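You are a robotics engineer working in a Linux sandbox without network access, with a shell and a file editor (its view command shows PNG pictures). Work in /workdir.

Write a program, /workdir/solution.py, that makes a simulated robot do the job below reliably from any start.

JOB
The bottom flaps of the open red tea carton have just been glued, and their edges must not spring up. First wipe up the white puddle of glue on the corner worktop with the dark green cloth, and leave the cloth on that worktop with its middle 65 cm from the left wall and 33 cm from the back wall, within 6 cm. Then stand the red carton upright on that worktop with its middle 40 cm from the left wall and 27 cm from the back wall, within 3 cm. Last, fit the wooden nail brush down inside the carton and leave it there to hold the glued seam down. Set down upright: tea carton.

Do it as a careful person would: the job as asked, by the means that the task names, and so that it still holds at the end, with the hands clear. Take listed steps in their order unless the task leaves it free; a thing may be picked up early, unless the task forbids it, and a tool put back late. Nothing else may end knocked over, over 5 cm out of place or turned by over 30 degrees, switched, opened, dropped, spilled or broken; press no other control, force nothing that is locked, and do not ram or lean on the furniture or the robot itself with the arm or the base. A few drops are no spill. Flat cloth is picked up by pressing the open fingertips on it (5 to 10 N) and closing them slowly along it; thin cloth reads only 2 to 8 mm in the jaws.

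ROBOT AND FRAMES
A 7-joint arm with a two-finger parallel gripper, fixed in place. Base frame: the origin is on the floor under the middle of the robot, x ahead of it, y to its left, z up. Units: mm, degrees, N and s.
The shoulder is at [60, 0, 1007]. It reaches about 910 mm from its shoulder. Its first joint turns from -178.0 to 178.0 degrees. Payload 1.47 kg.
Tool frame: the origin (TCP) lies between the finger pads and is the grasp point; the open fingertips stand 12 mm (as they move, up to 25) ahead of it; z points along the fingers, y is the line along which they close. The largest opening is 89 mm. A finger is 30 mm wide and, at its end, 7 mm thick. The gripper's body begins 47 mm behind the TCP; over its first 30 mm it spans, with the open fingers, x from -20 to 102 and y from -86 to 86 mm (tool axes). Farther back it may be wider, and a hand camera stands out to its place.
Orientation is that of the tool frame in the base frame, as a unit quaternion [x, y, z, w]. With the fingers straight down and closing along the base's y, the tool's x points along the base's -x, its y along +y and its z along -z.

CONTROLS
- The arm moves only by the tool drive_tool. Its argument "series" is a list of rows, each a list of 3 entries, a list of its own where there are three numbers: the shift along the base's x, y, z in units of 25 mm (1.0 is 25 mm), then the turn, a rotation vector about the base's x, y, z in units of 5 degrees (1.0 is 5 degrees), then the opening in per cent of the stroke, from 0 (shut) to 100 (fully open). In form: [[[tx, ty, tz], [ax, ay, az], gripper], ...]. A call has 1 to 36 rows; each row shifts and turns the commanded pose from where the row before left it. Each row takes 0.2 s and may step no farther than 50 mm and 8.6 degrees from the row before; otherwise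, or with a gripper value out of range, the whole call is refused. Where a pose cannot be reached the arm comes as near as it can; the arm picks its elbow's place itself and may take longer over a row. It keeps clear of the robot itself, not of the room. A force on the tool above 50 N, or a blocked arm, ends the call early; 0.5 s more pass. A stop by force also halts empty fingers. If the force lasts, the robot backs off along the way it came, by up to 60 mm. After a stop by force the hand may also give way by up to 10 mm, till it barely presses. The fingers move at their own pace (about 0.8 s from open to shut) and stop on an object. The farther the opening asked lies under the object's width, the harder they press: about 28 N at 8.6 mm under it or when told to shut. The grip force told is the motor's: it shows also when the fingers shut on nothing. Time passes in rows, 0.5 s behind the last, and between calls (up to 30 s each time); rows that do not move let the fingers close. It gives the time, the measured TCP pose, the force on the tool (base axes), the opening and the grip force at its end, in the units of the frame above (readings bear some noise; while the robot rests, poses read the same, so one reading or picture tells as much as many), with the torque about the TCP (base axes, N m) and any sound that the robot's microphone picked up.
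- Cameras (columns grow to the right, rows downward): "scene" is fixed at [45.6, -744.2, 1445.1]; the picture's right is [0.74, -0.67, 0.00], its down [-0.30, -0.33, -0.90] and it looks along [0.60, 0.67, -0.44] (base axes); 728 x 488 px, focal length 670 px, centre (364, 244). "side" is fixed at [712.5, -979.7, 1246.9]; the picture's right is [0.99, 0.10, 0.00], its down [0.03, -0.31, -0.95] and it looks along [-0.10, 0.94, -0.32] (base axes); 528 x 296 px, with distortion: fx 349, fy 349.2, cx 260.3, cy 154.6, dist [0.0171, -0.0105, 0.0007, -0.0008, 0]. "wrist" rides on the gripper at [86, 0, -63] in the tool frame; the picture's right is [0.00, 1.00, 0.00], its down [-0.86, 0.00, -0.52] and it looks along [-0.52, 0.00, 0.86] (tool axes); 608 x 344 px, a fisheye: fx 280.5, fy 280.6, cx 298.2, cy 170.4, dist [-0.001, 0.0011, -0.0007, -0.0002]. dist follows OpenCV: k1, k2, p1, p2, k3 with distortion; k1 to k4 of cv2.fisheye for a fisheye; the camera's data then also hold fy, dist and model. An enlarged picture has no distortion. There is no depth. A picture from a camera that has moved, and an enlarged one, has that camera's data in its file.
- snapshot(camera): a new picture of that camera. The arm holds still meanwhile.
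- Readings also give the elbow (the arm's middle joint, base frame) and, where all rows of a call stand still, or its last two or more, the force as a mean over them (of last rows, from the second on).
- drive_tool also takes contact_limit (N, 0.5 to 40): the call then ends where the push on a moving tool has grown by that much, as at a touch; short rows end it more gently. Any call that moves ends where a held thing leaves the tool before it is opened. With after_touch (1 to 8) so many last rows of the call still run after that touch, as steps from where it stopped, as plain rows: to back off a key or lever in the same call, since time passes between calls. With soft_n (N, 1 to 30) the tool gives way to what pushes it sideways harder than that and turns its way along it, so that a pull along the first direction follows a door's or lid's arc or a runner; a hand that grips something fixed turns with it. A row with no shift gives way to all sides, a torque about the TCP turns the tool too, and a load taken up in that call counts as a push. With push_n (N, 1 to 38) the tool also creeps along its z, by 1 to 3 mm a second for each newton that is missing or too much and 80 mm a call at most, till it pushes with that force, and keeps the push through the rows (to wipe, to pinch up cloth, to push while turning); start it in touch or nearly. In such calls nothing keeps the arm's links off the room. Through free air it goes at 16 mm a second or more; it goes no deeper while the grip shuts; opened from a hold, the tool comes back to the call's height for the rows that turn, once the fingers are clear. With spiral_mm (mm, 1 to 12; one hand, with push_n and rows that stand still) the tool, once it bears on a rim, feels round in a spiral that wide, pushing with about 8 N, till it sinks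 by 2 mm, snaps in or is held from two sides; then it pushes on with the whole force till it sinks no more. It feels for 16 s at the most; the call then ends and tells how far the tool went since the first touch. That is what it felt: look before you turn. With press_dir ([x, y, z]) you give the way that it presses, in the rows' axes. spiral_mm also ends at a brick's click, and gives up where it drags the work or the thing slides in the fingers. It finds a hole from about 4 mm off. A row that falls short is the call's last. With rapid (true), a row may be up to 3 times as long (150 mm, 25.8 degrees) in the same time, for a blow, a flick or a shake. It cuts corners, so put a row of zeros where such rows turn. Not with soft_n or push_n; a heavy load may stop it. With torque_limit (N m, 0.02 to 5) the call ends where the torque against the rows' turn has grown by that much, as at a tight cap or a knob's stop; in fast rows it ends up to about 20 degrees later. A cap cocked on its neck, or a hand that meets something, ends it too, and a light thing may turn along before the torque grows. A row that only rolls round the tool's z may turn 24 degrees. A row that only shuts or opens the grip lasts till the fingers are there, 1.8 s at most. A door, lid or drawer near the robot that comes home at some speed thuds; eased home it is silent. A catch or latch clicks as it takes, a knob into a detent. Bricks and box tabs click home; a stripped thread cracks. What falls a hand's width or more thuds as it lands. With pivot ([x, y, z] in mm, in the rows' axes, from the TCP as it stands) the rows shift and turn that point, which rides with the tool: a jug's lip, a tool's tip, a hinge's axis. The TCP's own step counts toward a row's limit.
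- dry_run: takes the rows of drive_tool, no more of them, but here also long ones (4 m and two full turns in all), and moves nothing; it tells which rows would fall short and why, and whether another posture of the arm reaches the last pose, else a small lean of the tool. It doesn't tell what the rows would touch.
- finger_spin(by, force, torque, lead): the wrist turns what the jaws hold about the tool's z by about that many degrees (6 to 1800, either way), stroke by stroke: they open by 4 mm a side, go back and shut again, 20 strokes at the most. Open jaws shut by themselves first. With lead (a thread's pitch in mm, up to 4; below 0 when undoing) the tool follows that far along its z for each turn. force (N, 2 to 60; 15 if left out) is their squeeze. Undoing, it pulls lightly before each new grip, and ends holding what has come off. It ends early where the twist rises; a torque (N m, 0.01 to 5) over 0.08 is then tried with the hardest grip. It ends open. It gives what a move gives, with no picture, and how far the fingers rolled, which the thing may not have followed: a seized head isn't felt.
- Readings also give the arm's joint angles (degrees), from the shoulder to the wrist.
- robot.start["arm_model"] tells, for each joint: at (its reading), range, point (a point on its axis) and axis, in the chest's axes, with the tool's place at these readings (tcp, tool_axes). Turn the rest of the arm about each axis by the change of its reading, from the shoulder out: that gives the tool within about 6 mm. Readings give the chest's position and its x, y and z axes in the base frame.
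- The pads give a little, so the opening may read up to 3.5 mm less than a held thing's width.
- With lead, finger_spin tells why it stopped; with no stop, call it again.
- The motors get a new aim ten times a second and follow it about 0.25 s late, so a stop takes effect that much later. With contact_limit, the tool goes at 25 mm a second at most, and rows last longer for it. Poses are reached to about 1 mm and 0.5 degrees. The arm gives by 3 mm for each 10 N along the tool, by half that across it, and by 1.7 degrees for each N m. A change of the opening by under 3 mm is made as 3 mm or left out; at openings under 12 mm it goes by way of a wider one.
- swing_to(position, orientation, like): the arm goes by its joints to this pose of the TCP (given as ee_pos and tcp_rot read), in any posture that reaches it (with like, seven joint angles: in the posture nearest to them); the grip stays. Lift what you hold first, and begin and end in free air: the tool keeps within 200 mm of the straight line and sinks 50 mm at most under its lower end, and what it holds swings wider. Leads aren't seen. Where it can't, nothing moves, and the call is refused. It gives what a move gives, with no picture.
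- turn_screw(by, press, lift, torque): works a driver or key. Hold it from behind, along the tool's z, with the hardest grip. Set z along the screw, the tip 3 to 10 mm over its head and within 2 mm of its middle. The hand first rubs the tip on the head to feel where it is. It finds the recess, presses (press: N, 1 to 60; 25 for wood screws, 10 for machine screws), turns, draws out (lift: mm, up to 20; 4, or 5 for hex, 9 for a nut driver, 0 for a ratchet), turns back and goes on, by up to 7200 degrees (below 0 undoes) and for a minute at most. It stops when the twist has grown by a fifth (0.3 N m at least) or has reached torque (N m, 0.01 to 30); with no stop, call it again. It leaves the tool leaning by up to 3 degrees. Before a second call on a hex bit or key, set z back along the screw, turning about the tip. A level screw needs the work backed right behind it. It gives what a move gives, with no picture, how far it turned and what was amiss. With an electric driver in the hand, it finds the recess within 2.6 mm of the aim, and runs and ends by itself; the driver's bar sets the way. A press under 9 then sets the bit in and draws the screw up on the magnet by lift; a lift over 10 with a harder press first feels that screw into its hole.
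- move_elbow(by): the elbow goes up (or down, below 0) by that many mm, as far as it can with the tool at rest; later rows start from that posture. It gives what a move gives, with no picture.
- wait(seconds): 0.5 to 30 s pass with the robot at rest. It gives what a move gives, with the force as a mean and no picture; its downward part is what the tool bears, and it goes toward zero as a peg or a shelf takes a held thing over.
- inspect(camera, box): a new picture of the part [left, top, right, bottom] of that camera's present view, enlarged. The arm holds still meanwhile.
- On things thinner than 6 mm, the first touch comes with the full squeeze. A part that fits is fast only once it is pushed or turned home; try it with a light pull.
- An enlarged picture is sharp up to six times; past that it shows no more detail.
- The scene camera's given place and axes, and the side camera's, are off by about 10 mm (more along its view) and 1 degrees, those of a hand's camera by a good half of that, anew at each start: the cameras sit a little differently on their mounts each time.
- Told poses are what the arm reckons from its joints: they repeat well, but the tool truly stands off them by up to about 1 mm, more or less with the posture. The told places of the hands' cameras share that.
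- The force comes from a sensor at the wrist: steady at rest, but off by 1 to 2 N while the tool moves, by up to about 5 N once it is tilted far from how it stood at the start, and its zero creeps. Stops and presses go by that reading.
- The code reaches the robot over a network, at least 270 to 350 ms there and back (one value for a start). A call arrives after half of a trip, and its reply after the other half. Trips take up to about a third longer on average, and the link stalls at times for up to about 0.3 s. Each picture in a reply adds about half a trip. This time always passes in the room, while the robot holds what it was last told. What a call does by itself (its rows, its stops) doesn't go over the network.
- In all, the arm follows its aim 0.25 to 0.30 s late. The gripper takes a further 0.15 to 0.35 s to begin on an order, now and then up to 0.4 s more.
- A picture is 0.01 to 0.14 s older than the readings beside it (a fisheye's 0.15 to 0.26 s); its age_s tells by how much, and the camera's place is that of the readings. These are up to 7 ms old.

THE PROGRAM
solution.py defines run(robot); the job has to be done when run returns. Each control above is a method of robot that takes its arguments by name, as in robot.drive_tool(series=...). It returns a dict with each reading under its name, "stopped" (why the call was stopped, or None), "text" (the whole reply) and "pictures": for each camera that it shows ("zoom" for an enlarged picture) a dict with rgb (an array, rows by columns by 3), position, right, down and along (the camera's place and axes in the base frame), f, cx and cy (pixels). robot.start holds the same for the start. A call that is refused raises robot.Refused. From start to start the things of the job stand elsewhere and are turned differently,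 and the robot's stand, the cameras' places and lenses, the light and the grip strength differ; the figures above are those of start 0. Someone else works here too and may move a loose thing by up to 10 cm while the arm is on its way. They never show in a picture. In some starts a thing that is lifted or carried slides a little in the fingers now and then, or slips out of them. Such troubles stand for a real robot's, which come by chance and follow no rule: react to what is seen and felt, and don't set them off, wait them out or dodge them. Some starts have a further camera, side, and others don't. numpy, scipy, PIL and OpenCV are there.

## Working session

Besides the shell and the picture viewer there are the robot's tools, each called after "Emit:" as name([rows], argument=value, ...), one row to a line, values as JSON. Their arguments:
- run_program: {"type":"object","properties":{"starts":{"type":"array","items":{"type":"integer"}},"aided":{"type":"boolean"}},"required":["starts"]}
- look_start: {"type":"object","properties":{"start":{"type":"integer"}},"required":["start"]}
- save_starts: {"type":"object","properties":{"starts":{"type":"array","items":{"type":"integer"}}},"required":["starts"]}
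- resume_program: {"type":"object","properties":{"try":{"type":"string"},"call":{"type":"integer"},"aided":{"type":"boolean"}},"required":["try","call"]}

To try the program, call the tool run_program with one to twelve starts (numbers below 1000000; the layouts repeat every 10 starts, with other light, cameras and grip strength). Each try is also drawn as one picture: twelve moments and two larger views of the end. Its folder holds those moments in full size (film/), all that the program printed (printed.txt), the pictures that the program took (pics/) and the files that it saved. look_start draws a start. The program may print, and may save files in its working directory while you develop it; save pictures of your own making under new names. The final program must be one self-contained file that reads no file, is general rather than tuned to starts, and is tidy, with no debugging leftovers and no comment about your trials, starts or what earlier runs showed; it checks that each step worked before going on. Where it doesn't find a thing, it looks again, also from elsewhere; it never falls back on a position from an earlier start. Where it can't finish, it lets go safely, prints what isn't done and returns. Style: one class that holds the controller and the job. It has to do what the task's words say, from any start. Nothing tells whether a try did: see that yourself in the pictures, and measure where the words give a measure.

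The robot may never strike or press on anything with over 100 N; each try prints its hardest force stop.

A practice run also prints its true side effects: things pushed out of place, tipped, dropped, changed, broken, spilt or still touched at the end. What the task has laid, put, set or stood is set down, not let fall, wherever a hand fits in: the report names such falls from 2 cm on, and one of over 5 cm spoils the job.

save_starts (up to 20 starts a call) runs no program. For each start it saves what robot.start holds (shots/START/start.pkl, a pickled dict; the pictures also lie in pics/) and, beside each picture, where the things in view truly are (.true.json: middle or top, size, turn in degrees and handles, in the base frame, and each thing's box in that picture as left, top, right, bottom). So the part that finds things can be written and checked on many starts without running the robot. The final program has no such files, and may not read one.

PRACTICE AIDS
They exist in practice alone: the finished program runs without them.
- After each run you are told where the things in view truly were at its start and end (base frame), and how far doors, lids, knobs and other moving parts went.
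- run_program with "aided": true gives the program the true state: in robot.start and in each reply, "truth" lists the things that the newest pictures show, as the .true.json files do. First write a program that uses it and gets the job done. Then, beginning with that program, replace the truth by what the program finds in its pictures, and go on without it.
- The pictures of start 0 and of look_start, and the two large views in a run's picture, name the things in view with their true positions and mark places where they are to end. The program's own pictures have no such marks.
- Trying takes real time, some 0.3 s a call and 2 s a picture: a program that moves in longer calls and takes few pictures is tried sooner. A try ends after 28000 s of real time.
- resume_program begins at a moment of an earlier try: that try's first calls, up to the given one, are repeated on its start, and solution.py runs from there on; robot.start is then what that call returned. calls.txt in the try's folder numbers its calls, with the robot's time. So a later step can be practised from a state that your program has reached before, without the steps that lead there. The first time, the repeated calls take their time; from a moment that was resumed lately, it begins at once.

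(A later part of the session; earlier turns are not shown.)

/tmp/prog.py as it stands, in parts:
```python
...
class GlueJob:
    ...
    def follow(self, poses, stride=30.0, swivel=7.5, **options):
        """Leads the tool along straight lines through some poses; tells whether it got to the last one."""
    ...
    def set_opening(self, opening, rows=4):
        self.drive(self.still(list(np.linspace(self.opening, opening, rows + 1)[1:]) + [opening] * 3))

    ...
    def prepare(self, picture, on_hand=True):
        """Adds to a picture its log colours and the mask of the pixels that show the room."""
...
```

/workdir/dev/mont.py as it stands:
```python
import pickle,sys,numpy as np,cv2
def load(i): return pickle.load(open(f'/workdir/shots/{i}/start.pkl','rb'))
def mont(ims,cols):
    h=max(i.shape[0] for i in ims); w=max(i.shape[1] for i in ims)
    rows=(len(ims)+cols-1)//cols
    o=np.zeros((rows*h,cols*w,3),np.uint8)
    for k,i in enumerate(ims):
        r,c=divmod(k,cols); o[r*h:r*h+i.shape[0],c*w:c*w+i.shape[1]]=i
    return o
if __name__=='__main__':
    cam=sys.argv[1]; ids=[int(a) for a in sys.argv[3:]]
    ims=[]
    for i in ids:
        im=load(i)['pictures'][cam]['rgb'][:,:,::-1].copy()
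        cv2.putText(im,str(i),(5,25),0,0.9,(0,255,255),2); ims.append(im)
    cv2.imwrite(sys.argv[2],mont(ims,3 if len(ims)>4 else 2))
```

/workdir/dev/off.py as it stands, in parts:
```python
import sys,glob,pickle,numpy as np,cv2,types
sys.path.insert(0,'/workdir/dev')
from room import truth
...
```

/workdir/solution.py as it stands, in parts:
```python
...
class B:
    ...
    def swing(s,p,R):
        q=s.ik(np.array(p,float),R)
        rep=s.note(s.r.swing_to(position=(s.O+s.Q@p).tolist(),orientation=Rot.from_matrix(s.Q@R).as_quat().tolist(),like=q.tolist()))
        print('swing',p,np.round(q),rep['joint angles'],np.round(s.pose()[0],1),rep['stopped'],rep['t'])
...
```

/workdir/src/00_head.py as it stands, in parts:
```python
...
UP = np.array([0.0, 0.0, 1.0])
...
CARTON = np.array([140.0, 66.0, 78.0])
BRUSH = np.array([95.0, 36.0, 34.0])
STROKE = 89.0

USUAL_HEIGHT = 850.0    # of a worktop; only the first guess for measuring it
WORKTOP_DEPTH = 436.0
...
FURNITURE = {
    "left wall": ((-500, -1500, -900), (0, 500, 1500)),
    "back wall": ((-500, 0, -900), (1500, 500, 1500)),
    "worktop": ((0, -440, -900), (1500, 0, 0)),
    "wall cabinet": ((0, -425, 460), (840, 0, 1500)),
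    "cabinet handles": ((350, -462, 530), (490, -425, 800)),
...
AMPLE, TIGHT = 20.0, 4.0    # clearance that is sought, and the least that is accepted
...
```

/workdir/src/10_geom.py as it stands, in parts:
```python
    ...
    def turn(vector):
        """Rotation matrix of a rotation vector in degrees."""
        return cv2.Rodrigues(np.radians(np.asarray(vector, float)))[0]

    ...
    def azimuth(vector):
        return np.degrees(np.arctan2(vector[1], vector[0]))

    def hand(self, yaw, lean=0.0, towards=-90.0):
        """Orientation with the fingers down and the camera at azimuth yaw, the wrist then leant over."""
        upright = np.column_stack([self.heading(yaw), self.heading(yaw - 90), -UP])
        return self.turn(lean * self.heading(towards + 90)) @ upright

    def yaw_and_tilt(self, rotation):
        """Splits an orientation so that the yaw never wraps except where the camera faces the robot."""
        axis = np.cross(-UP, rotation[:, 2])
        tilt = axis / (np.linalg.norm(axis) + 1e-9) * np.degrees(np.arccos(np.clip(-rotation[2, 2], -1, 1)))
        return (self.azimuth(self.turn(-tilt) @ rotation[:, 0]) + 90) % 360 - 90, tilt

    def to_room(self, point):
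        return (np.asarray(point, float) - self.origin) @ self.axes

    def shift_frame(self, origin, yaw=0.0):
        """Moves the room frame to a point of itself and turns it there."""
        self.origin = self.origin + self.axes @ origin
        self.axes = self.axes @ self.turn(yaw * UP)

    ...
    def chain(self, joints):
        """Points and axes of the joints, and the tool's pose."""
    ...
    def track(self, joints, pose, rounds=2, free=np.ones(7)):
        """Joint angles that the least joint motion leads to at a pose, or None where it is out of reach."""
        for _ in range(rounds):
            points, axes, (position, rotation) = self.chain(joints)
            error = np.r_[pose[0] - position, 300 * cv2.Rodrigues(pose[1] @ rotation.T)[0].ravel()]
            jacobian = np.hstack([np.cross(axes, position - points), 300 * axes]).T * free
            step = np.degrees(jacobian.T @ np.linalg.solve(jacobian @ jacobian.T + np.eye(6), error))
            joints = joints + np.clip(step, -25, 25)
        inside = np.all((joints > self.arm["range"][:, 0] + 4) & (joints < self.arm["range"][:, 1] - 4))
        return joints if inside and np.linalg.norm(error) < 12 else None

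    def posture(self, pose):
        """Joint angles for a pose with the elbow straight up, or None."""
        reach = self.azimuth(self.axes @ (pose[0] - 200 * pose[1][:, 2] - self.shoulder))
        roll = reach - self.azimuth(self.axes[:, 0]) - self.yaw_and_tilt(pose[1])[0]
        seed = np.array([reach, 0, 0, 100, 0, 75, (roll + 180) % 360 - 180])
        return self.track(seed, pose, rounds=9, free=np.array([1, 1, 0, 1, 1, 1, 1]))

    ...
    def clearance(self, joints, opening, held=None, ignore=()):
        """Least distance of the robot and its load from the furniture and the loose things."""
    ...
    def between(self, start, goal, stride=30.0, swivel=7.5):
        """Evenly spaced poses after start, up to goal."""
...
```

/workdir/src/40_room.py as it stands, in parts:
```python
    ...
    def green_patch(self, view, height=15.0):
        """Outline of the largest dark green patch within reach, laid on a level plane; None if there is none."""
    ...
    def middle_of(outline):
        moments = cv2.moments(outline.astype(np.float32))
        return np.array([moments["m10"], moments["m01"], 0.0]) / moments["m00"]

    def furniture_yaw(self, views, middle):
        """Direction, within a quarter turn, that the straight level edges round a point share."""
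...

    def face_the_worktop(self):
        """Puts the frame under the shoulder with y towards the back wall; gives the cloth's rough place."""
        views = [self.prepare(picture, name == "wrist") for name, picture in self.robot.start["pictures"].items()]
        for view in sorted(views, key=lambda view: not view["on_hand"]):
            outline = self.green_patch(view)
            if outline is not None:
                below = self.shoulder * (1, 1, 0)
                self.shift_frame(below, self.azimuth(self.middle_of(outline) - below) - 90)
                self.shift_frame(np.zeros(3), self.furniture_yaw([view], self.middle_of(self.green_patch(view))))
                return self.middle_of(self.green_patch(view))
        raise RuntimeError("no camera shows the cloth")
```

```bash
cd /workdir && python - <<'EOF'
import re
s=open('src/40_room.py').read()
a=s.index('    def face_the_worktop')
s=s[:a]+'''    def face_the_worktop(self):
        """Puts the frame under the shoulder with y towards the back wall; gives the cloth's rough place."""
        views = {name: self.prepare(picture, name == "wrist") for name, picture in self.robot.start["pictures"].items()}
        for view in sorted(views.values(), key=lambda view: not view["on_hand"]):
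            outline = self.green_patch(view)
            if outline is not None:
                below = self.shoulder * (1, 1, 0)
                self.shift_frame(below, self.azimuth(self.middle_of(outline) - below) - 90)
                self.shift_frame(np.zeros(3), self.furniture_yaw([views["wrist"]], self.middle_of(self.green_patch(view))))
                return self.middle_of(self.green_patch(view))
        raise RuntimeError("no camera shows the cloth")

    def first_views(self, cloth):
        """Comes down from the start pose, well clear of the wall cabinet, and looks ahead, left and right."""
        position, rotation = self.pose
        level = self.shoulder[2] + 45
        self.follow([(np.r_[position[:2] * 0.92, min(position[2], level)], rotation)])
        spot = np.array([0, np.clip(cloth[1] - 50, 340, 450), level])
        self.swing((spot, self.hand(90, 40)))
        self.set_opening(STROKE, 1)
        views = [self.look()]
        for yaw in (0, 180):
            self.follow([(spot, self.hand(yaw, 40))])
            views.append(self.look())
        self.follow([(spot, self.hand(90, 40))])
        return views

'''
open('src/40_room.py','w').write(s)
s=open('src/10_geom.py').read()
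s=s.replace("        return joints if inside and np.linalg.norm(error) < 12 else None","        return joints if inside and joints[3] < TIGHTEST_ELBOW and np.linalg.norm(error) < 12 else None")
open('src/10_geom.py','w').write(s)
s=open('src/00_head.py').read()
s=s.replace("STROKE = 89.0\n","STROKE = 89.0\nTIGHTEST_ELBOW = 167.0\n")
open('src/00_head.py','w').write(s)
EOF
cat > src/25_plan.py <<'EOF'
    # ------------------------------------------------------------------ planning

    def rehearse(self, joints, poses, opening, held=None, ignore=()):
        """Least clearance along straight lines through some poses, and the joint angles at their end."""
        least, pose = np.inf, self.chain(joints)[2]
        for goal in poses:
            for step in self.between(pose, goal, stride=20):
                joints = self.track(joints, step)
                if joints is None:
                    return -np.inf, None
                least = min(least, self.clearance(joints, opening, held, ignore))
            pose = goal
        return least, joints

    def routes(self, start, goal, heights):
        """Ways from one pose to another, the lowest and plainest first."""
        for height in heights:
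            a, b = (np.r_[pose[0][:2], max(pose[0][2], height)] for pose in (start, goal))
            yield [(a, start[1]), (b, goal[1]), goal]
            for corner in (np.array([b[0], a[1], max(a[2], b[2])]), np.array([a[0], b[1], max(a[2], b[2])])):
                for rotation in (start[1], goal[1]):
                    yield [(a, start[1]), (corner, rotation), (b, goal[1]), goal]

    def best_route(self, joints, goal, opening, held=None, ignore=(), heights=(0, 120, 160)):
        """Clearance, final joint angles and poses of the first way that is as free as its ends allow."""
        ends = [joints, self.posture(goal)]
        best = (-np.inf, None, None)
        if ends[1] is not None:
            enough = min(AMPLE, *(self.clearance(end, opening, held, ignore) - 3 for end in ends))
            for poses in self.routes(self.chain(joints)[2], goal, heights) if enough > TIGHT - 12 else ():
                least, end = self.rehearse(joints, poses, opening, held, ignore)
                if least > best[0] + 2:
                    best = (least, end, poses)
                if best[0] >= enough:
                    break
        return best

    @property
    def hub(self):
        """A pose in free air before the robot, where the arm may swing by its joints."""
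        shoulder = self.shoulder
        return np.array([shoulder[0], max(shoulder[1] + 340, -400), 195]), self.hand(90, 38)

    def go(self, goal, **options):
        """Takes the empty hand to a pose by a free way, if need be by way of the hub; tells whether it did."""
        least, end, poses = self.best_route(self.joints, goal, self.opening)
        if least < AMPLE or abs(end[2]) > 60:
            other = self.best_route(self.posture(self.hub), goal, self.opening)
            if other[0] >= TIGHT and (other[0] > least + 3 or abs(end[2]) > abs(other[1][2]) + 30):
                self.go_home()
                least, end, poses = self.best_route(self.joints, goal, self.opening)
        return least >= TIGHT and self.follow(poses, **options)

    def go_home(self):
        least, _, poses = self.best_route(self.joints, self.hub, self.opening)
        if poses is None or least < -10 or not self.follow(poses, **({} if least >= TIGHT else {"contact_limit": 8})):
            raise RuntimeError("the arm finds no free way back")
        if abs(self.joints[2]) > 10:
            self.swing(self.hub)

    def viewing_pose(self, target, yaw, lean, distance, towards=None):
        """A pose from which the hand camera sees a point a little above the middle of its picture."""
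        rotation = self.hand(yaw, lean, yaw + 180 if towards is None else towards)
        sight = rotation @ np.array([-0.37, 0, 0.93])
        return target - distance * sight - rotation @ np.array([86, 0, -63]), rotation

    def look_at(self, target, choices):
        """Takes a picture of a point from the first free one of some (yaw, lean, distance), or gives None."""
        for wanted in (AMPLE, TIGHT):
            for choice in choices:
                pose = self.viewing_pose(target, *choice)
                joints = self.posture(pose)
                if joints is not None and self.clearance(joints, self.opening) >= wanted and self.go(pose):
                    return self.look()
        return None

EOF
cat > dev/tail_common.py <<'EOF'

# ---- development harness
import pickle, traceback, time
class Spy:
    def __init__(s, robot):
        s.r = robot; s.start = robot.start; s.Refused = robot.Refused; s.T = {}; s.log = []; s.n = 0; s.job = None; s.note(robot.start)
    def note(s, rep):
        t = rep.get('truth')
        if t:
            if isinstance(t, dict): t = t.get('things', t)
            for k in t: s.T[k['name']] = k
        return rep
    def __getattr__(s, name):
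        def call(**kw):
            rep = s.note(getattr(s.r, name)(**kw)); s.n += 1
            if 'ee_pos' in rep and s.job is not None:
                j = s.job; old = j.state; j.state = rep; p, R = j.pose; y, t = j.yaw_and_tilt(R); j.state = old
                opts = {k: v for k, v in kw.items() if k not in ('series', 'position', 'orientation', 'like')}
                print('  #%d %s%s %s t%.0f p%s yaw%.0f tilt%s J%s F%s w%.1f %s' % (s.n, name[:5], len(kw.get('series', '')), opts or '', rep['t'], p.round().astype(int).tolist(), y, t[:2].round().astype(int).tolist(), np.round(rep['joint angles']).astype(int).tolist(), rep['force'], rep['grip_width'], (rep['stopped'] or '')[:90]), flush=True)
            return rep
        return call
class Dev(GlueJob):
    tag = ''
    def look(s, camera='wrist'):
        v = super().look(camera); spy = s.robot
        spy.log.append(dict(tag=s.tag, n=spy.n, cam=camera, pic={k: x for k, x in v.items() if k not in ('log', 'free', 'on_hand')}, state={k: x for k, x in s.state.items() if k not in ('pictures', 'truth')}, T=dict(spy.T), axes=s.axes, origin=s.origin, err=s.camera_error.copy(), things=dict(s.things)))
        print('  #%d look %d %s' % (spy.n, len(spy.log) - 1, s.tag))
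        return v
    def true(s, name):
        t = s.robot.T[name]; return s.to_room(t['centre']), t.get('yaw', 0) - s.azimuth(s.axes[:, 0])
    def dump(s):
        st = {k: v for k, v in s.robot.start.items() if k != 'truth'}
        pickle.dump(dict(start=st, log=s.robot.log), open('log.pkl', 'wb'))
EOF
cat > dev/tail_gather.py <<'EOF'
def run(robot):
    spy = Spy(robot); j = Dev(spy); spy.job = j
    try:
        j.tag = 'first'; j.first_views(j.face_the_worktop())
        if 'corner worktop' not in spy.T: j.look('scene')
        w = spy.T['corner worktop']; j.axes = j.turn(w['yaw'] * UP); j.origin = np.array(w['top']) - j.axes @ [430, -230, 0]
        j.furniture = {n: (np.add(a, b) / 2, np.eye(3), np.subtract(b, a) * 1.) for n, (a, b) in FURNITURE.items()}
        for n, size in (('tea box', CARTON), ('nail brush', BRUSH), ('dark green cloth', np.array([120, 120, 35.]))):
            c, y = j.true(n); j.things[n] = (c, j.turn(y * UP), size)
        P = np.array([457., -322, 0]); j.tag = 'cal'
        for ch in [(90, 30, 150), (170, 15, 170, -90), (215, 10, 170, -90), (10, 15, 170, -90), (-35, 10, 170, -90)]:
            print(ch, j.look_at(P, [ch]) is not None)
        c, y = j.true('tea box'); j.tag = 'carton'
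        j.look_at(c, [(yaw, lean, 230) for lean in (55, 45, 35) for yaw in (100, 120, 80)])
        j.look_at(c, [(yaw, lean, 230) for lean in (45, 35) for yaw in (140, 60, 120)])
        c, y = j.true('tea box'); j.things['tea box'] = (c, j.turn(y * UP), CARTON)
        j.set_opening(31); R = j.hand(90, 33); j.tag = 'cartonpre'
        if j.go((np.r_[c[0] + 66, c[1] - 6, 70] - 65 * R[:, 2], R)): j.look()
        j.go_home(); j.set_opening(89)
        c, y = j.true('nail brush'); j.tag = 'brush'
        j.look_at(c, [(yaw, lean, 220) for lean in (40, 30, 50) for yaw in (100, 120, 140)])
        j.look_at(c, [(yaw, lean, 220) for lean in (45, 35) for yaw in (150, 60, 130)])
        j.go_home()
    except Exception: print(traceback.format_exc())
    j.dump()
EOF
cat > dev/build.sh <<'EOF'
#!/bin/bash
cd /workdir
if [ "$1" = final ]; then cat src/*.py > solution.py; else cat src/*.py dev/tail_common.py dev/tail_$1.py > solution.py; fi
python -m py_compile solution.py && wc -l solution.py
EOF
chmod +x dev/build.sh; dev/build.sh gather
```

```text
491 solution.py
```

Emit:
run_program(starts=[9,6], aided=true)

```text
start 9: the program ran to its end; ended at 83 s after 32 calls; force stops 0; side effects: none; picture: runs/011_start9/film.png
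truly, at the start (base frame, mm): dark green cloth middle [452.0, 163.0, 863.0], its own corners [[498.0, 223.0, 855.0], [488.0, 212.0, 861.0], [512.0, 195.0, 855.0], [455.0, 230.0, 864.0]], 29% lying open; corner worktop top [575.0, 15.0, 850.0], turned -90.0 degrees; tea box middle [613.0, 236.0, 889.0], turned -90.0 degrees; nail brush middle [481.0, 369.0, 867.0], turned 114.0 degrees
truly, at the end (base frame, mm): dark green cloth middle [452.0, 163.0, 863.0], its own corners [[498.0, 223.0, 855.0], [488.0, 212.0, 861.0], [512.0, 195.0, 855.0], [455.0, 230.0, 864.0]], 29% lying open; corner worktop top [575.0, 15.0, 850.0], turned -90.0 degrees; tea box middle [631.0, 306.0, 889.0], turned -91.0 degrees; nail brush middle [481.0, 369.0, 867.0], turned 114.0 degrees; right black switch middle [789.0, 63.0, 999.0], turned to -6.0 degrees (shut -6.0, open 6.0); left black switch middle [789.0, 87.0, 999.0], turned to -6.0 degrees (shut -6.0, open 6.0); baking paper box middle [720.0, 194.0, 874.0], turned -90.0 degrees
truly, parts that move: right black switch turns from -6 (shut) to 6 (open) degrees: -6 at the start, -6 to -6 on the way, -6 at the end; left black switch turns from -6 (shut) to 6 (open) degrees: -6 at the start, -6 to -6 on the way, -6 at the end; night light switch turns from -8 (shut) to 8 (open) degrees: -8 at the start, -8 to -8 on the way, -8 at the end
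123] F[-0.2, -0.1, -0.3] w88.9 
  #2 swing0  t6 p[0, 345, 202] yaw90 tilt[40, 0] J[0, -59, 0, 163, 0, 35, 0] F[-1.6, 0.1, 0.4] w88.9 
  #3 drive4  t8 p[0, 344, 202] yaw90 tilt[40, 0] J[0, -59, 0, 163, 0, 36, 0] F[-1.4, 0.1, 0.6] w88.9 
  #4 look 0 first
  #5 drive14  t12 p[0, 345, 203] yaw-0 tilt[40, 0] J[-18, -61, 17, 162, 28, 39, 70] F[-1.7, -0.1, 0.2] w88.9 
  #6 look 1 first
  #7 drive26  t18 p[-1, 344, 202] yaw180 tilt[40, 0] J[18, -61, -16, 162, -28, 40, -70] F[-1.1, -0.4, 0.3] w88.9 
  #8 look 2 first
  #9 drive14  t23 p[1, 344, 202] yaw90 tilt[40, 0] J[0, -59, 0, 164, 0, 35, 0] F[-1.6, -0.4, 0.4] w88.9 
(90, 30, 150) False
  #10 drive18  t27 p[480, -351, 91] yaw170 tilt[15, 0] J[21, -25, -26, 148, -15, 40, -74] F[-0.5, -0.3, 0.2] w88.9 
  #11 look 3 cal
(170, 15, 170, -90) True
  #12 drive10  t31 p[476, -326, 96] yaw215 tilt[10, 0] J[33, -18, -35, 138, -14, 48, -119] F[-0.7, 0.1, 0.0] w88.9 
  #13 look 4 cal
(215, 10, 170, -90) True
  #14 drive32  t38 p[435, -352, 90] yaw10 tilt[15, 0] J[-2, -23, 3, 149, 2, 39, 80] F[-0.5, -0.1, 0.3] w88.9 
  #15 look 5 cal
(10, 15, 170, -90) True
  #16 drive10  t42 p[438, -325, 96] yaw-35 tilt[10, 0] J[-10, -15, 11, 139, 4, 46, 123] F[-0.7, -0.1, -0.1] w88.9 
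  #17 look 6 cal
(-35, 10, 170, -90) True
  #18 drive28  t49 p[229, -314, 126] yaw100 tilt[54, 9] J[-36, -32, 59, 157, -30, -17, 56] F[-2.3, -0.9, 0.7] w88.9 
  #19 look 7 carton
  #20 drive15  t53 p[292, -262, 145] yaw140 tilt[29, 35] J[86, -39, -74, 142, -24, 16, -25] F[-2.0, -0.9, 0.2] w88.9 
  #21 look 8 carton
  #22 drive7  t57 p[292, -262, 145] yaw140 tilt[29, 35] J[86, -39, -74, 142, -24, 16, -25] F[-2.1, -0.9, 0.3] w31.0 
  #23 drive15  t61 p[275, -233, 124] yaw90 tilt[33, 0] J[63, -4, -43, 131, -34, 24, 47] F[-1.7, 0.1, 0.2] w31.0 
  #24 look 9 cartonpre
  #25 drive12  t65 p[444, -400, 195] yaw90 tilt[38, 0] J[40, -67, -31, 159, -51, 53, 38] F[-1.1, 0.0, 0.4] w31.0 
  #26 swing0  t67 p[445, -400, 195] yaw90 tilt[38, 0] J[0, -57, 0, 163, 0, 36, 0] F[-1.1, 0.0, 0.3] w31.0 
  #27 drive7  t71 p[445, -400, 195] yaw90 tilt[38, 0] J[0, -57, 0, 163, 0, 36, 0] F[-1.1, -0.1, 0.3] w88.9 
  #28 drive14  t74 p[123, -406, 122] yaw120 tilt[35, 20] J[12, -22, 34, 153, 2, 7, 17] F[-1.9, -0.5, 0.1] w88.9 
  #29 look 10 brush
  #30 drive11  t78 p[165, -376, 114] yaw150 tilt[23, 39] J[80, -26, -45, 155, 25, 3, -53] F[-1.6, -0.9, 0.0] w88.9 
  #31 look 11 brush
  #32 drive17  t83 p[446, -399, 194] yaw90 tilt[38, 0] J[1, -57, -1, 162, -1, 36, 1] F[-1.5, -0.1, 0.4] w88.9

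start 6: the program ran to its end; ended at 86 s after 34 calls; force stops 0; side effects: none; picture: runs/011_start6/film.png
truly, at the start (base frame, mm): dark green cloth middle [205.0, 506.0, 863.0], its own corners [[194.0, 580.0, 855.0], [195.0, 566.0, 861.0], [224.0, 571.0, 855.0], [159.0, 555.0, 864.0]], 29% lying open; corner worktop top [396.0, 488.0, 850.0], turned -45.0 degrees; tea box middle [213.0, 808.0, 889.0], turned -45.0 degrees; nail brush middle [282.0, 620.0, 867.0], turned -44.0 degrees
truly, at the end (base frame, mm): dark green cloth middle [205.0, 506.0, 863.0], its own corners [[194.0, 580.0, 855.0], [195.0, 566.0, 861.0], [224.0, 571.0, 855.0], [159.0, 555.0, 864.0]], 29% lying open; corner worktop top [396.0, 488.0, 850.0], turned -45.0 degrees; tea box middle [213.0, 808.0, 889.0], turned -45.0 degrees; nail brush middle [282.0, 620.0, 867.0], turned -44.0 degrees; right black switch middle [513.0, 673.0, 999.0], turned to -6.0 degrees (shut -6.0, open 6.0); night light switch middle [757.0, 382.0, 996.0], turned to -8.0 degrees (shut -8.0, open 8.0); left black switch middle [496.0, 690.0, 999.0], turned to -6.0 degrees (shut -6.0, open 6.0); night light middle [777.0, 402.0, 1020.0], turned -45.0 degrees; bottle top middle [693.0, 85.0, 857.0], turned -45.0 degrees
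truly, parts that move: night light switch turns from -8 (shut) to 8 (open) degrees: -8 at the start, -8 to -8 on the way, -8 at the end; right black switch turns from -6 (shut) to 6 (open) degrees: -6 at the start, -6 to -6 on the way, -6 at the end; left black switch turns from -6 (shut) to 6 (open) degrees: -6 at the start, -6 to -6 on the way, -6 at the end
5, 1, 26, -1] F[0.1, 0.1, -0.1] w88.8 
  #3 drive4  t7 p[0, 409, 202] yaw90 tilt[40, 0] J[44, -41, 1, 155, 1, 26, -1] F[0.2, 0.3, -0.1] w88.8 
  #4 look 0 first
  #5 drive14  t12 p[0, 409, 202] yaw-0 tilt[40, 0] J[26, -42, 18, 154, 26, 28, 71] F[0.0, 0.4, 0.1] w88.8 
  #6 look 1 first
  #7 drive26  t18 p[0, 410, 202] yaw180 tilt[40, 0] J[62, -42, -18, 154, -26, 28, -70] F[-0.1, 0.4, 0.0] w88.8 
  #8 look 2 first
  #9 drive14  t22 p[0, 410, 202] yaw90 tilt[40, 0] J[44, -41, 0, 155, 1, 25, -1] F[-0.1, 0.4, -0.2] w88.8 
  #10 drive9  t25 p[457, -387, 50] yaw90 tilt[30, 0] J[35, -16, 22, 157, -6, 8, 19] F[0.1, 0.4, 0.1] w88.8 
  #11 look 3 cal
(90, 30, 150) True
  #12 drive16  t29 p[480, -350, 90] yaw170 tilt[15, 0] J[51, -8, 1, 135, -3, 38, -70] F[-0.3, 0.3, -0.1] w88.8 
  #13 look 4 cal
(170, 15, 170, -90) True
  #14 drive10  t33 p[476, -325, 97] yaw215 tilt[10, 0] J[53, -1, 0, 125, -2, 46, -116] F[-0.2, 0.2, -0.2] w88.8 
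  #15 look 5 cal
(215, 10, 170, -90) True
  #16 drive32  t40 p[434, -349, 91] yaw10 tilt[15, 0] J[51, -6, 8, 133, -4, 39, 96] F[-0.2, 0.2, -0.1] w88.8 
  #17 look 6 cal
(10, 15, 170, -90) True
  #18 drive10  t44 p[439, -326, 96] yaw-35 tilt[10, 0] J[48, 0, 10, 124, -3, 46, 139] F[-0.1, 0.2, -0.2] w88.8 
  #19 look 7 cal
(-35, 10, 170, -90) True
  #20 drive30  t51 p[137, -242, 125] yaw120 tilt[48, 28] J[100, 27, -32, 104, -69, -12, 78] F[0.1, 0.8, 0.1] w88.8 
  #21 look 8 carton
  #22 drive11  t55 p[156, -202, 145] yaw140 tilt[29, 34] J[29, 39, 55, 97, -35, 18, 0] F[0.2, 0.5, -0.2] w88.8 
  #23 look 9 carton
  #24 drive7  t59 p[156, -202, 145] yaw140 tilt[29, 34] J[29, 39, 55, 97, -35, 18, 0] F[0.0, 0.4, 0.2] w30.8 
  #25 drive15  t62 p[141, -174, 125] yaw90 tilt[33, 0] J[67, 41, 22, 70, -44, 51, 58] F[0.1, 0.5, 0.1] w30.8 
  #26 look 10 cartonpre
  #27 drive19  t68 p[537, -401, 195] yaw90 tilt[38, 0] J[50, -39, -5, 154, -6, 27, 4] F[-0.1, 0.3, 0.3] w30.8 
  #28 drive7  t71 p[537, -401, 195] yaw90 tilt[38, 0] J[50, -39, -5, 154, -6, 27, 4] F[0.3, 0.4, 0.1] w88.8 
  #29 drive13  t74 p[273, -310, 123] yaw100 tilt[39, 7] J[32, 1, 41, 129, -46, 16, 59] F[0.1, 0.4, -0.3] w88.8 
  #30 look 11 brush
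  #31 drive15  t79 p[346, -268, 115] yaw150 tilt[23, 39] J[17, 8, 42, 122, 57, 32, -92] F[-0.1, 0.3, -0.1] w88.8 
  #32 look 12 brush
  #33 drive17  t83 p[538, -401, 194] yaw90 tilt[38, 0] J[5, -47, 36, 151, 49, 39, -36] F[-0.1, 0.4, 0.5] w88.8 
  #34 swing0  t86 p[537, -400, 195] yaw90 tilt[38, 0] J[45, -39, 0, 154, 0, 27, 0] F[-0.3, 0.4, -0.2] w88.8
```

```bash
cd /workdir && python - <<'EOF'
s=open('dev/tail_common.py').read()
s=s.replace("class Spy:","TRACE = open('trace.txt', 'w')\ndef log(*a, **k): print(*a, file=TRACE, flush=True)\nclass Spy:").replace("print('  #","log('  #")
open('dev/tail_common.py','w').write(s)
s=open('dev/tail_gather.py').read().replace("print(ch,","log(ch,")
open('dev/tail_gather.py','w').write(s)
EOF
cat > dev/sl.py <<'EOF'
import pickle,sys,cv2,numpy as np
sys.path.insert(0,'/workdir/dev')
from mont import mont
# sl.py cols scale run:idx,idx ...
ims=[]; k=float(sys.argv[2])
for a in sys.argv[3:]:
    run,_,ids=a.partition(':'); L=pickle.load(open(f'/workdir/runs/{run}/log.pkl','rb'))['log']
    for i,l in enumerate(L):
        if not ids or str(i) in ids.split(',') or l['tag'] in ids.split(','):
            im=(255*(l['pic']['rgb'][:,:,::-1]/255.)**0.7).astype(np.uint8); kk=k*608/im.shape[1]; im=cv2.resize(im,None,fx=kk,fy=kk,interpolation=cv2.INTER_AREA); cv2.putText(im,f"{run[-7:]} {i} {l['tag']}",(5,14),0,0.45,(0,255,255),1); ims.append(im)
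cv2.imwrite('/workdir/view/a.png',mont(ims,int(sys.argv[1])))
EOF
python dev/sl.py 4 0.75 011_start6 011_start9:7,9,10
```

```text
(no output)
```

View /workdir/view/a.png

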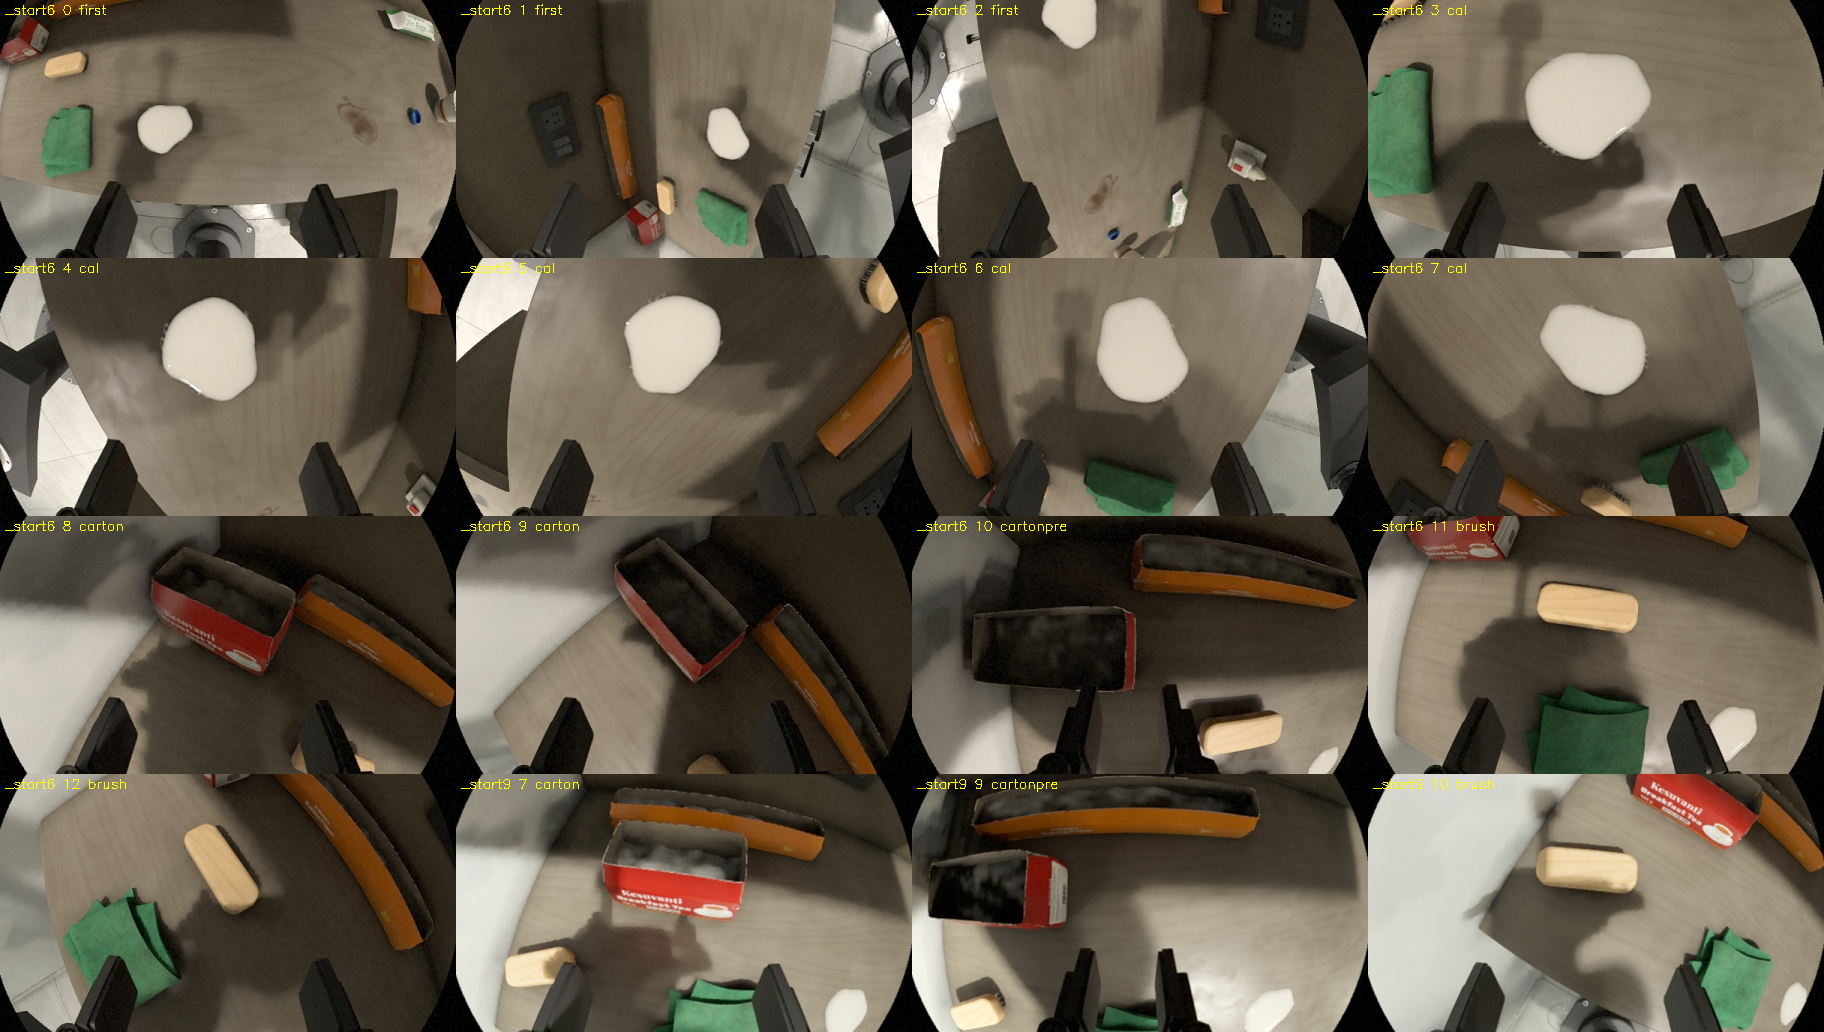

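```bash
cd /workdir && dev/build.sh gather
```

```text
493 solution.py
```

Emit:
run_program(starts=[0,1,2,3,4,5,7,8,11,13], aided=true)

```text
start 0: the program ran to its end; ended at 85 s after 34 calls; force stops 0; side effects: none; picture: runs/012_start0/film.png
truly, at the start (base frame, mm): dark green cloth middle [552.0, 113.0, 863.0], its own corners [[598.0, 173.0, 855.0], [588.0, 162.0, 861.0], [612.0, 145.0, 855.0], [555.0, 180.0, 864.0]], 29% lying open; corner worktop top [675.0, -35.0, 850.0], turned -90.0 degrees; tea box middle [735.0, 176.0, 889.0], turned -90.0 degrees; nail brush middle [583.0, 296.0, 867.0], turned 21.0 degrees
truly, at the end (base frame, mm): dark green cloth middle [552.0, 113.0, 863.0], its own corners [[598.0, 173.0, 855.0], [588.0, 162.0, 861.0], [612.0, 145.0, 855.0], [555.0, 180.0, 864.0]], 29% lying open; corner worktop top [675.0, -35.0, 850.0], turned -90.0 degrees; tea box middle [735.0, 176.0, 889.0], turned -90.0 degrees; nail brush middle [583.0, 296.0, 867.0], turned 21.0 degrees; right black switch middle [889.0, 13.0, 999.0], turned to -6.0 degrees (shut -6.0, open 6.0); left black switch middle [889.0, 37.0, 999.0], turned to -6.0 degrees (shut -6.0, open 6.0); baking paper box middle [820.0, 150.0, 874.0], turned -90.0 degrees
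truly, parts that move: right black switch turns from -6 (shut) to 6 (open) degrees: -6 at the start, -6 to -6 on the way, -6 at the end; left black switch turns from -6 (shut) to 6 (open) degrees: -6 at the start, -6 to -6 on the way, -6 at the end; night light switch turns from -8 (shut) to 8 (open) degrees: -8 at the start, -8 to -8 on the way, -8 at the end

start 1: the program ran to its end; ended at 89 s after 37 calls; force stops 0; side effects: none; picture: runs/012_start1/film.png
truly, at the start (base frame, mm): dark green cloth middle [311.0, 470.0, 863.0], its own corners [[301.0, 545.0, 855.0], [301.0, 530.0, 861.0], [330.0, 536.0, 855.0], [265.0, 520.0, 864.0]], 29% lying open; corner worktop top [502.0, 453.0, 850.0], turned -45.0 degrees; tea box middle [410.0, 536.0, 889.0], turned -45.0 degrees; nail brush middle [179.0, 630.0, 867.0], turned -99.0 degrees
truly, at the end (base frame, mm): dark green cloth middle [311.0, 470.0, 863.0], its own corners [[301.0, 545.0, 855.0], [301.0, 530.0, 861.0], [330.0, 536.0, 855.0], [265.0, 520.0, 864.0]], 29% lying open; corner worktop top [502.0, 453.0, 850.0], turned -45.0 degrees; tea box middle [410.0, 536.0, 889.0], turned -45.0 degrees; nail brush middle [179.0, 630.0, 867.0], turned -99.0 degrees; right black switch middle [620.0, 638.0, 999.0], turned to -6.0 degrees (shut -6.0, open 6.0); left black switch middle [603.0, 655.0, 999.0], turned to -6.0 degrees (shut -6.0, open 6.0); baking paper box middle [486.0, 674.0, 874.0], turned -45.0 degrees
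truly, parts that move: right black switch turns from -6 (shut) to 6 (open) degrees: -6 at the start, -6 to -6 on the way, -6 at the end; left black switch turns from -6 (shut) to 6 (open) degrees: -6 at the start, -6 to -6 on the way, -6 at the end; night light switch turns from -8 (shut) to 8 (open) degrees: -8 at the start, -8 to -8 on the way, -8 at the end

start 2: the program ran to its end; ended at 89 s after 36 calls; force stops 0; side effects: none; picture: runs/012_start2/film.png
truly, at the start (base frame, mm): dark green cloth middle [311.0, 400.0, 863.0], its own corners [[300.0, 474.0, 855.0], [301.0, 460.0, 861.0], [330.0, 465.0, 855.0], [265.0, 449.0, 864.0]], 29% lying open; corner worktop top [502.0, 382.0, 850.0], turned -45.0 degrees; tea box middle [311.0, 624.0, 889.0], turned -45.0 degrees; nail brush middle [208.0, 496.0, 867.0], turned 141.0 degrees
truly, at the end (base frame, mm): dark green cloth middle [311.0, 400.0, 863.0], its own corners [[300.0, 474.0, 855.0], [301.0, 460.0, 861.0], [330.0, 465.0, 855.0], [265.0, 449.0, 864.0]], 29% lying open; corner worktop top [502.0, 382.0, 850.0], turned -45.0 degrees; tea box middle [363.0, 596.0, 889.0], turned -44.0 degrees; nail brush middle [208.0, 496.0, 867.0], turned 141.0 degrees; right black switch middle [619.0, 567.0, 999.0], turned to -6.0 degrees (shut -6.0, open 6.0); left black switch middle [602.0, 584.0, 999.0], turned to -6.0 degrees (shut -6.0, open 6.0); baking paper box middle [468.0, 621.0, 874.0], turned -45.0 degrees
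truly, parts that move: right black switch turns from -6 (shut) to 6 (open) degrees: -6 at the start, -6 to -6 on the way, -6 at the end; left black switch turns from -6 (shut) to 6 (open) degrees: -6 at the start, -6 to -6 on the way, -6 at the end; night light switch turns from -8 (shut) to 8 (open) degrees: -8 at the start, -8 to -8 on the way, -8 at the end

start 3: the program ran to its end; ended at 88 s after 35 calls; force stops 0; side effects: none; picture: runs/012_start3/film.png
truly, at the start (base frame, mm): dark green cloth middle [275.0, 435.0, 863.0], its own corners [[265.0, 510.0, 855.0], [265.0, 495.0, 861.0], [295.0, 501.0, 855.0], [230.0, 485.0, 864.0]], 29% lying open; corner worktop top [467.0, 417.0, 850.0], turned -45.0 degrees; tea box middle [384.0, 591.0, 889.0], turned -45.0 degrees; nail brush middle [241.0, 735.0, 867.0], turned -31.0 degrees
truly, at the end (base frame, mm): dark green cloth middle [275.0, 435.0, 863.0], its own corners [[265.0, 510.0, 855.0], [265.0, 495.0, 861.0], [295.0, 501.0, 855.0], [230.0, 485.0, 864.0]], 29% lying open; corner worktop top [467.0, 417.0, 850.0], turned -45.0 degrees; tea box middle [384.0, 591.0, 889.0], turned -45.0 degrees; nail brush middle [241.0, 735.0, 867.0], turned -31.0 degrees; right black switch middle [584.0, 603.0, 999.0], turned to -6.0 degrees (shut -6.0, open 6.0); left black switch middle [567.0, 620.0, 999.0], turned to -6.0 degrees (shut -6.0, open 6.0); baking paper box middle [454.0, 634.0, 874.0], turned -45.0 degrees
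truly, parts that move: right black switch turns from -6 (shut) to 6 (open) degrees: -6 at the start, -6 to -6 on the way, -6 at the end; left black switch turns from -6 (shut) to 6 (open) degrees: -6 at the start, -6 to -6 on the way, -6 at the end; night light switch turns from -8 (shut) to 8 (open) degrees: -8 at the start, -8 to -8 on the way, -8 at the end

start 4: the program ran to its end; ended at 95 s after 36 calls; force stops 0; side effects: none; picture: runs/012_start4/film.png
truly, at the start (base frame, mm): dark green cloth middle [205.0, 506.0, 863.0], its own corners [[194.0, 580.0, 855.0], [195.0, 566.0, 861.0], [224.0, 571.0, 855.0], [159.0, 555.0, 864.0]], 29% lying open; corner worktop top [396.0, 488.0, 850.0], turned -45.0 degrees; tea box middle [115.0, 706.0, 889.0], turned -45.0 degrees; nail brush middle [63.0, 610.0, 867.0], turned -10.0 degrees
truly, at the end (base frame, mm): dark green cloth middle [205.0, 506.0, 863.0], its own corners [[194.0, 580.0, 855.0], [195.0, 566.0, 861.0], [224.0, 571.0, 855.0], [159.0, 555.0, 864.0]], 29% lying open; corner worktop top [396.0, 488.0, 850.0], turned -45.0 degrees; tea box middle [115.0, 706.0, 889.0], turned -45.0 degrees; nail brush middle [63.0, 610.0, 867.0], turned -10.0 degrees; right black switch middle [513.0, 673.0, 999.0], turned to -6.0 degrees (shut -6.0, open 6.0); night light switch middle [757.0, 382.0, 996.0], turned to -8.0 degrees (shut -8.0, open 8.0); left black switch middle [496.0, 690.0, 999.0], turned to -6.0 degrees (shut -6.0, open 6.0); night light middle [777.0, 402.0, 1020.0], turned -45.0 degrees; bottle top middle [693.0, 85.0, 857.0], turned -45.0 degrees
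truly, parts that move: night light switch turns from -8 (shut) to 8 (open) degrees: -8 at the start, -8 to -8 on the way, -8 at the end; right black switch turns from -6 (shut) to 6 (open) degrees: -6 at the start, -6 to -6 on the way, -6 at the end; left black switch turns from -6 (shut) to 6 (open) degrees: -6 at the start, -6 to -6 on the way, -6 at the end

start 5: the program ran to its end; ended at 91 s after 36 calls; force stops 0; side effects: none; picture: runs/012_start5/film.png
truly, at the start (base frame, mm): dark green cloth middle [435.0, -275.0, 863.0], its own corners [[510.0, -265.0, 855.0], [495.0, -266.0, 861.0], [501.0, -295.0, 855.0], [485.0, -230.0, 864.0]], 29% lying open; corner worktop top [417.0, -467.0, 850.0], turned -135.0 degrees; tea box middle [673.0, -293.0, 889.0], turned -135.0 degrees; nail brush middle [562.0, -211.0, 867.0], turned 23.0 degrees
truly, at the end (base frame, mm): dark green cloth middle [435.0, -275.0, 863.0], its own corners [[510.0, -265.0, 855.0], [495.0, -266.0, 861.0], [501.0, -295.0, 855.0], [485.0, -230.0, 864.0]], 29% lying open; corner worktop top [417.0, -467.0, 850.0], turned -135.0 degrees; tea box middle [673.0, -293.0, 889.0], turned -135.0 degrees; nail brush middle [562.0, -211.0, 867.0], turned 23.0 degrees; mug middle [406.0, -387.0, 1379.0], turned 105.0 degrees; baking paper box middle [658.0, -431.0, 874.0], turned -135.0 degrees; left black switch middle [620.0, -567.0, 999.0], turned to -6.0 degrees (shut -6.0, open 6.0); right black switch middle [603.0, -584.0, 999.0], turned to -6.0 degrees (shut -6.0, open 6.0)
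truly, parts that move: left black switch turns from -6 (shut) to 6 (open) degrees: -6 at the start, -6 to -6 on the way, -6 at the end; right black switch turns from -6 (shut) to 6 (open) degrees: -6 at the start, -6 to -6 on the way, -6 at the end; night light switch turns from -8 (shut) to 8 (open) degrees: -8 at the start, -8 to -8 on the way, -8 at the end

start 7: the program ran to its end; ended at 107 s after 40 calls; force stops 0; side effects: none; picture: runs/012_start7/film.png
truly, at the start (base frame, mm): dark green cloth middle [275.0, 506.0, 863.0], its own corners [[265.0, 581.0, 855.0], [265.0, 566.0, 861.0], [295.0, 571.0, 855.0], [230.0, 555.0, 864.0]], 29% lying open; corner worktop top [466.0, 488.0, 850.0], turned -45.0 degrees; tea box middle [436.0, 634.0, 889.0], turned -45.0 degrees; nail brush middle [169.0, 610.0, 867.0], turned -3.0 degrees; spray bottle trigger middle [630.0, -234.0, 1075.0], turned to -0.0 degrees (shut 0.0, open 20.0)
truly, at the end (base frame, mm): dark green cloth middle [275.0, 506.0, 863.0], its own corners [[265.0, 581.0, 855.0], [265.0, 566.0, 861.0], [295.0, 571.0, 855.0], [230.0, 555.0, 864.0]], 29% lying open; corner worktop top [466.0, 488.0, 850.0], turned -45.0 degrees; tea box middle [436.0, 634.0, 889.0], turned -45.0 degrees; nail brush middle [169.0, 610.0, 867.0], turned -3.0 degrees; right black switch middle [584.0, 673.0, 999.0], turned to -6.0 degrees (shut -6.0, open 6.0); left black switch middle [567.0, 690.0, 999.0], turned to -6.0 degrees (shut -6.0, open 6.0); night light switch middle [827.0, 382.0, 996.0], turned to -8.0 degrees (shut -8.0, open 8.0)
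truly, parts that move: spray bottle trigger turns from 0 (shut) to 20 (open) degrees: -0 at the start, -0 to -0 on the way, -0 at the end; right black switch turns from -6 (shut) to 6 (open) degrees: -6 at the start, -6 to -6 on the way, -6 at the end; left black switch turns from -6 (shut) to 6 (open) degrees: -6 at the start, -6 to -6 on the way, -6 at the end; night light switch turns from -8 (shut) to 8 (open) degrees: -8 at the start, -8 to -8 on the way, -8 at the end

start 8: the program ran to its end; ended at 93 s after 37 calls; force stops 0; side effects: none; picture: runs/012_start8/film.png
truly, at the start (base frame, mm): dark green cloth middle [275.0, 506.0, 863.0], its own corners [[265.0, 581.0, 855.0], [265.0, 566.0, 861.0], [295.0, 571.0, 855.0], [230.0, 555.0, 864.0]], 29% lying open; corner worktop top [466.0, 488.0, 850.0], turned -45.0 degrees; tea box middle [238.0, 722.0, 889.0], turned -45.0 degrees; nail brush middle [179.0, 635.0, 867.0], turned -169.0 degrees
truly, at the end (base frame, mm): dark green cloth middle [275.0, 506.0, 863.0], its own corners [[265.0, 581.0, 855.0], [265.0, 566.0, 861.0], [295.0, 571.0, 855.0], [230.0, 555.0, 864.0]], 29% lying open; corner worktop top [466.0, 488.0, 850.0], turned -45.0 degrees; tea box middle [238.0, 722.0, 889.0], turned -45.0 degrees; nail brush middle [179.0, 635.0, 867.0], turned -169.0 degrees; right black switch middle [584.0, 673.0, 999.0], turned to -6.0 degrees (shut -6.0, open 6.0); left black switch middle [567.0, 690.0, 999.0], turned to -6.0 degrees (shut -6.0, open 6.0); baking paper box middle [431.0, 728.0, 874.0], turned -45.0 degrees; night light switch middle [827.0, 382.0, 996.0], turned to -8.0 degrees (shut -8.0, open 8.0)
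truly, parts that move: right black switch turns from -6 (shut) to 6 (open) degrees: -6 at the start, -6 to -6 on the way, -6 at the end; left black switch turns from -6 (shut) to 6 (open) degrees: -6 at the start, -6 to -6 on the way, -6 at the end; night light switch turns from -8 (shut) to 8 (open) degrees: -8 at the start, -8 to -8 on the way, -8 at the end

start 11: the program ran to its end; ended at 88 s after 37 calls; force stops 0; side effects: none; picture: runs/012_start11/film.png
truly, at the start (base frame, mm): dark green cloth middle [311.0, 470.0, 863.0], its own corners [[300.0, 545.0, 855.0], [301.0, 531.0, 861.0], [330.0, 536.0, 855.0], [265.0, 520.0, 864.0]], 29% lying open; corner worktop top [502.0, 453.0, 850.0], turned -45.0 degrees; tea box middle [410.0, 536.0, 889.0], turned -45.0 degrees; nail brush middle [179.0, 630.0, 867.0], turned -99.0 degrees
truly, at the end (base frame, mm): dark green cloth middle [311.0, 470.0, 863.0], its own corners [[300.0, 545.0, 855.0], [301.0, 531.0, 861.0], [330.0, 536.0, 855.0], [265.0, 520.0, 864.0]], 29% lying open; corner worktop top [502.0, 453.0, 850.0], turned -45.0 degrees; tea box middle [410.0, 536.0, 889.0], turned -45.0 degrees; nail brush middle [179.0, 630.0, 867.0], turned -99.0 degrees; right black switch middle [619.0, 638.0, 999.0], turned to -6.0 degrees (shut -6.0, open 6.0); left black switch middle [602.0, 655.0, 999.0], turned to -6.0 degrees (shut -6.0, open 6.0); baking paper box middle [486.0, 674.0, 874.0], turned -45.0 degrees
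truly, parts that move: right black switch turns from -6 (shut) to 6 (open) degrees: -6 at the start, -6 to -6 on the way, -6 at the end; left black switch turns from -6 (shut) to 6 (open) degrees: -6 at the start, -6 to -6 on the way, -6 at the end; night light switch turns from -8 (shut) to 8 (open) degrees: -8 at the start, -8 to -8 on the way, -8 at the end

start 13: the program ran to its end; ended at 91 s after 35 calls; force stops 0; side effects: none; picture: runs/012_start13/film.png
truly, at the start (base frame, mm): dark green cloth middle [275.0, 435.0, 863.0], its own corners [[265.0, 510.0, 855.0], [265.0, 495.0, 861.0], [295.0, 501.0, 855.0], [230.0, 485.0, 864.0]], 29% lying open; corner worktop top [467.0, 417.0, 850.0], turned -45.0 degrees; tea box middle [384.0, 591.0, 889.0], turned -45.0 degrees; nail brush middle [241.0, 735.0, 867.0], turned -31.0 degrees
truly, at the end (base frame, mm): dark green cloth middle [275.0, 435.0, 863.0], its own corners [[265.0, 510.0, 855.0], [265.0, 495.0, 861.0], [295.0, 501.0, 855.0], [230.0, 485.0, 864.0]], 29% lying open; corner worktop top [467.0, 417.0, 850.0], turned -45.0 degrees; tea box middle [384.0, 591.0, 889.0], turned -45.0 degrees; nail brush middle [241.0, 735.0, 867.0], turned -31.0 degrees; right black switch middle [584.0, 603.0, 999.0], turned to -6.0 degrees (shut -6.0, open 6.0); left black switch middle [567.0, 620.0, 999.0], turned to -6.0 degrees (shut -6.0, open 6.0); baking paper box middle [454.0, 634.0, 874.0], turned -45.0 degrees
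truly, parts that move: right black switch turns from -6 (shut) to 6 (open) degrees: -6 at the start, -6 to -6 on the way, -6 at the end; left black switch turns from -6 (shut) to 6 (open) degrees: -6 at the start, -6 to -6 on the way, -6 at the end; night light switch turns from -8 (shut) to 8 (open) degrees: -8 at the start, -8 to -8 on the way, -8 at the end
```

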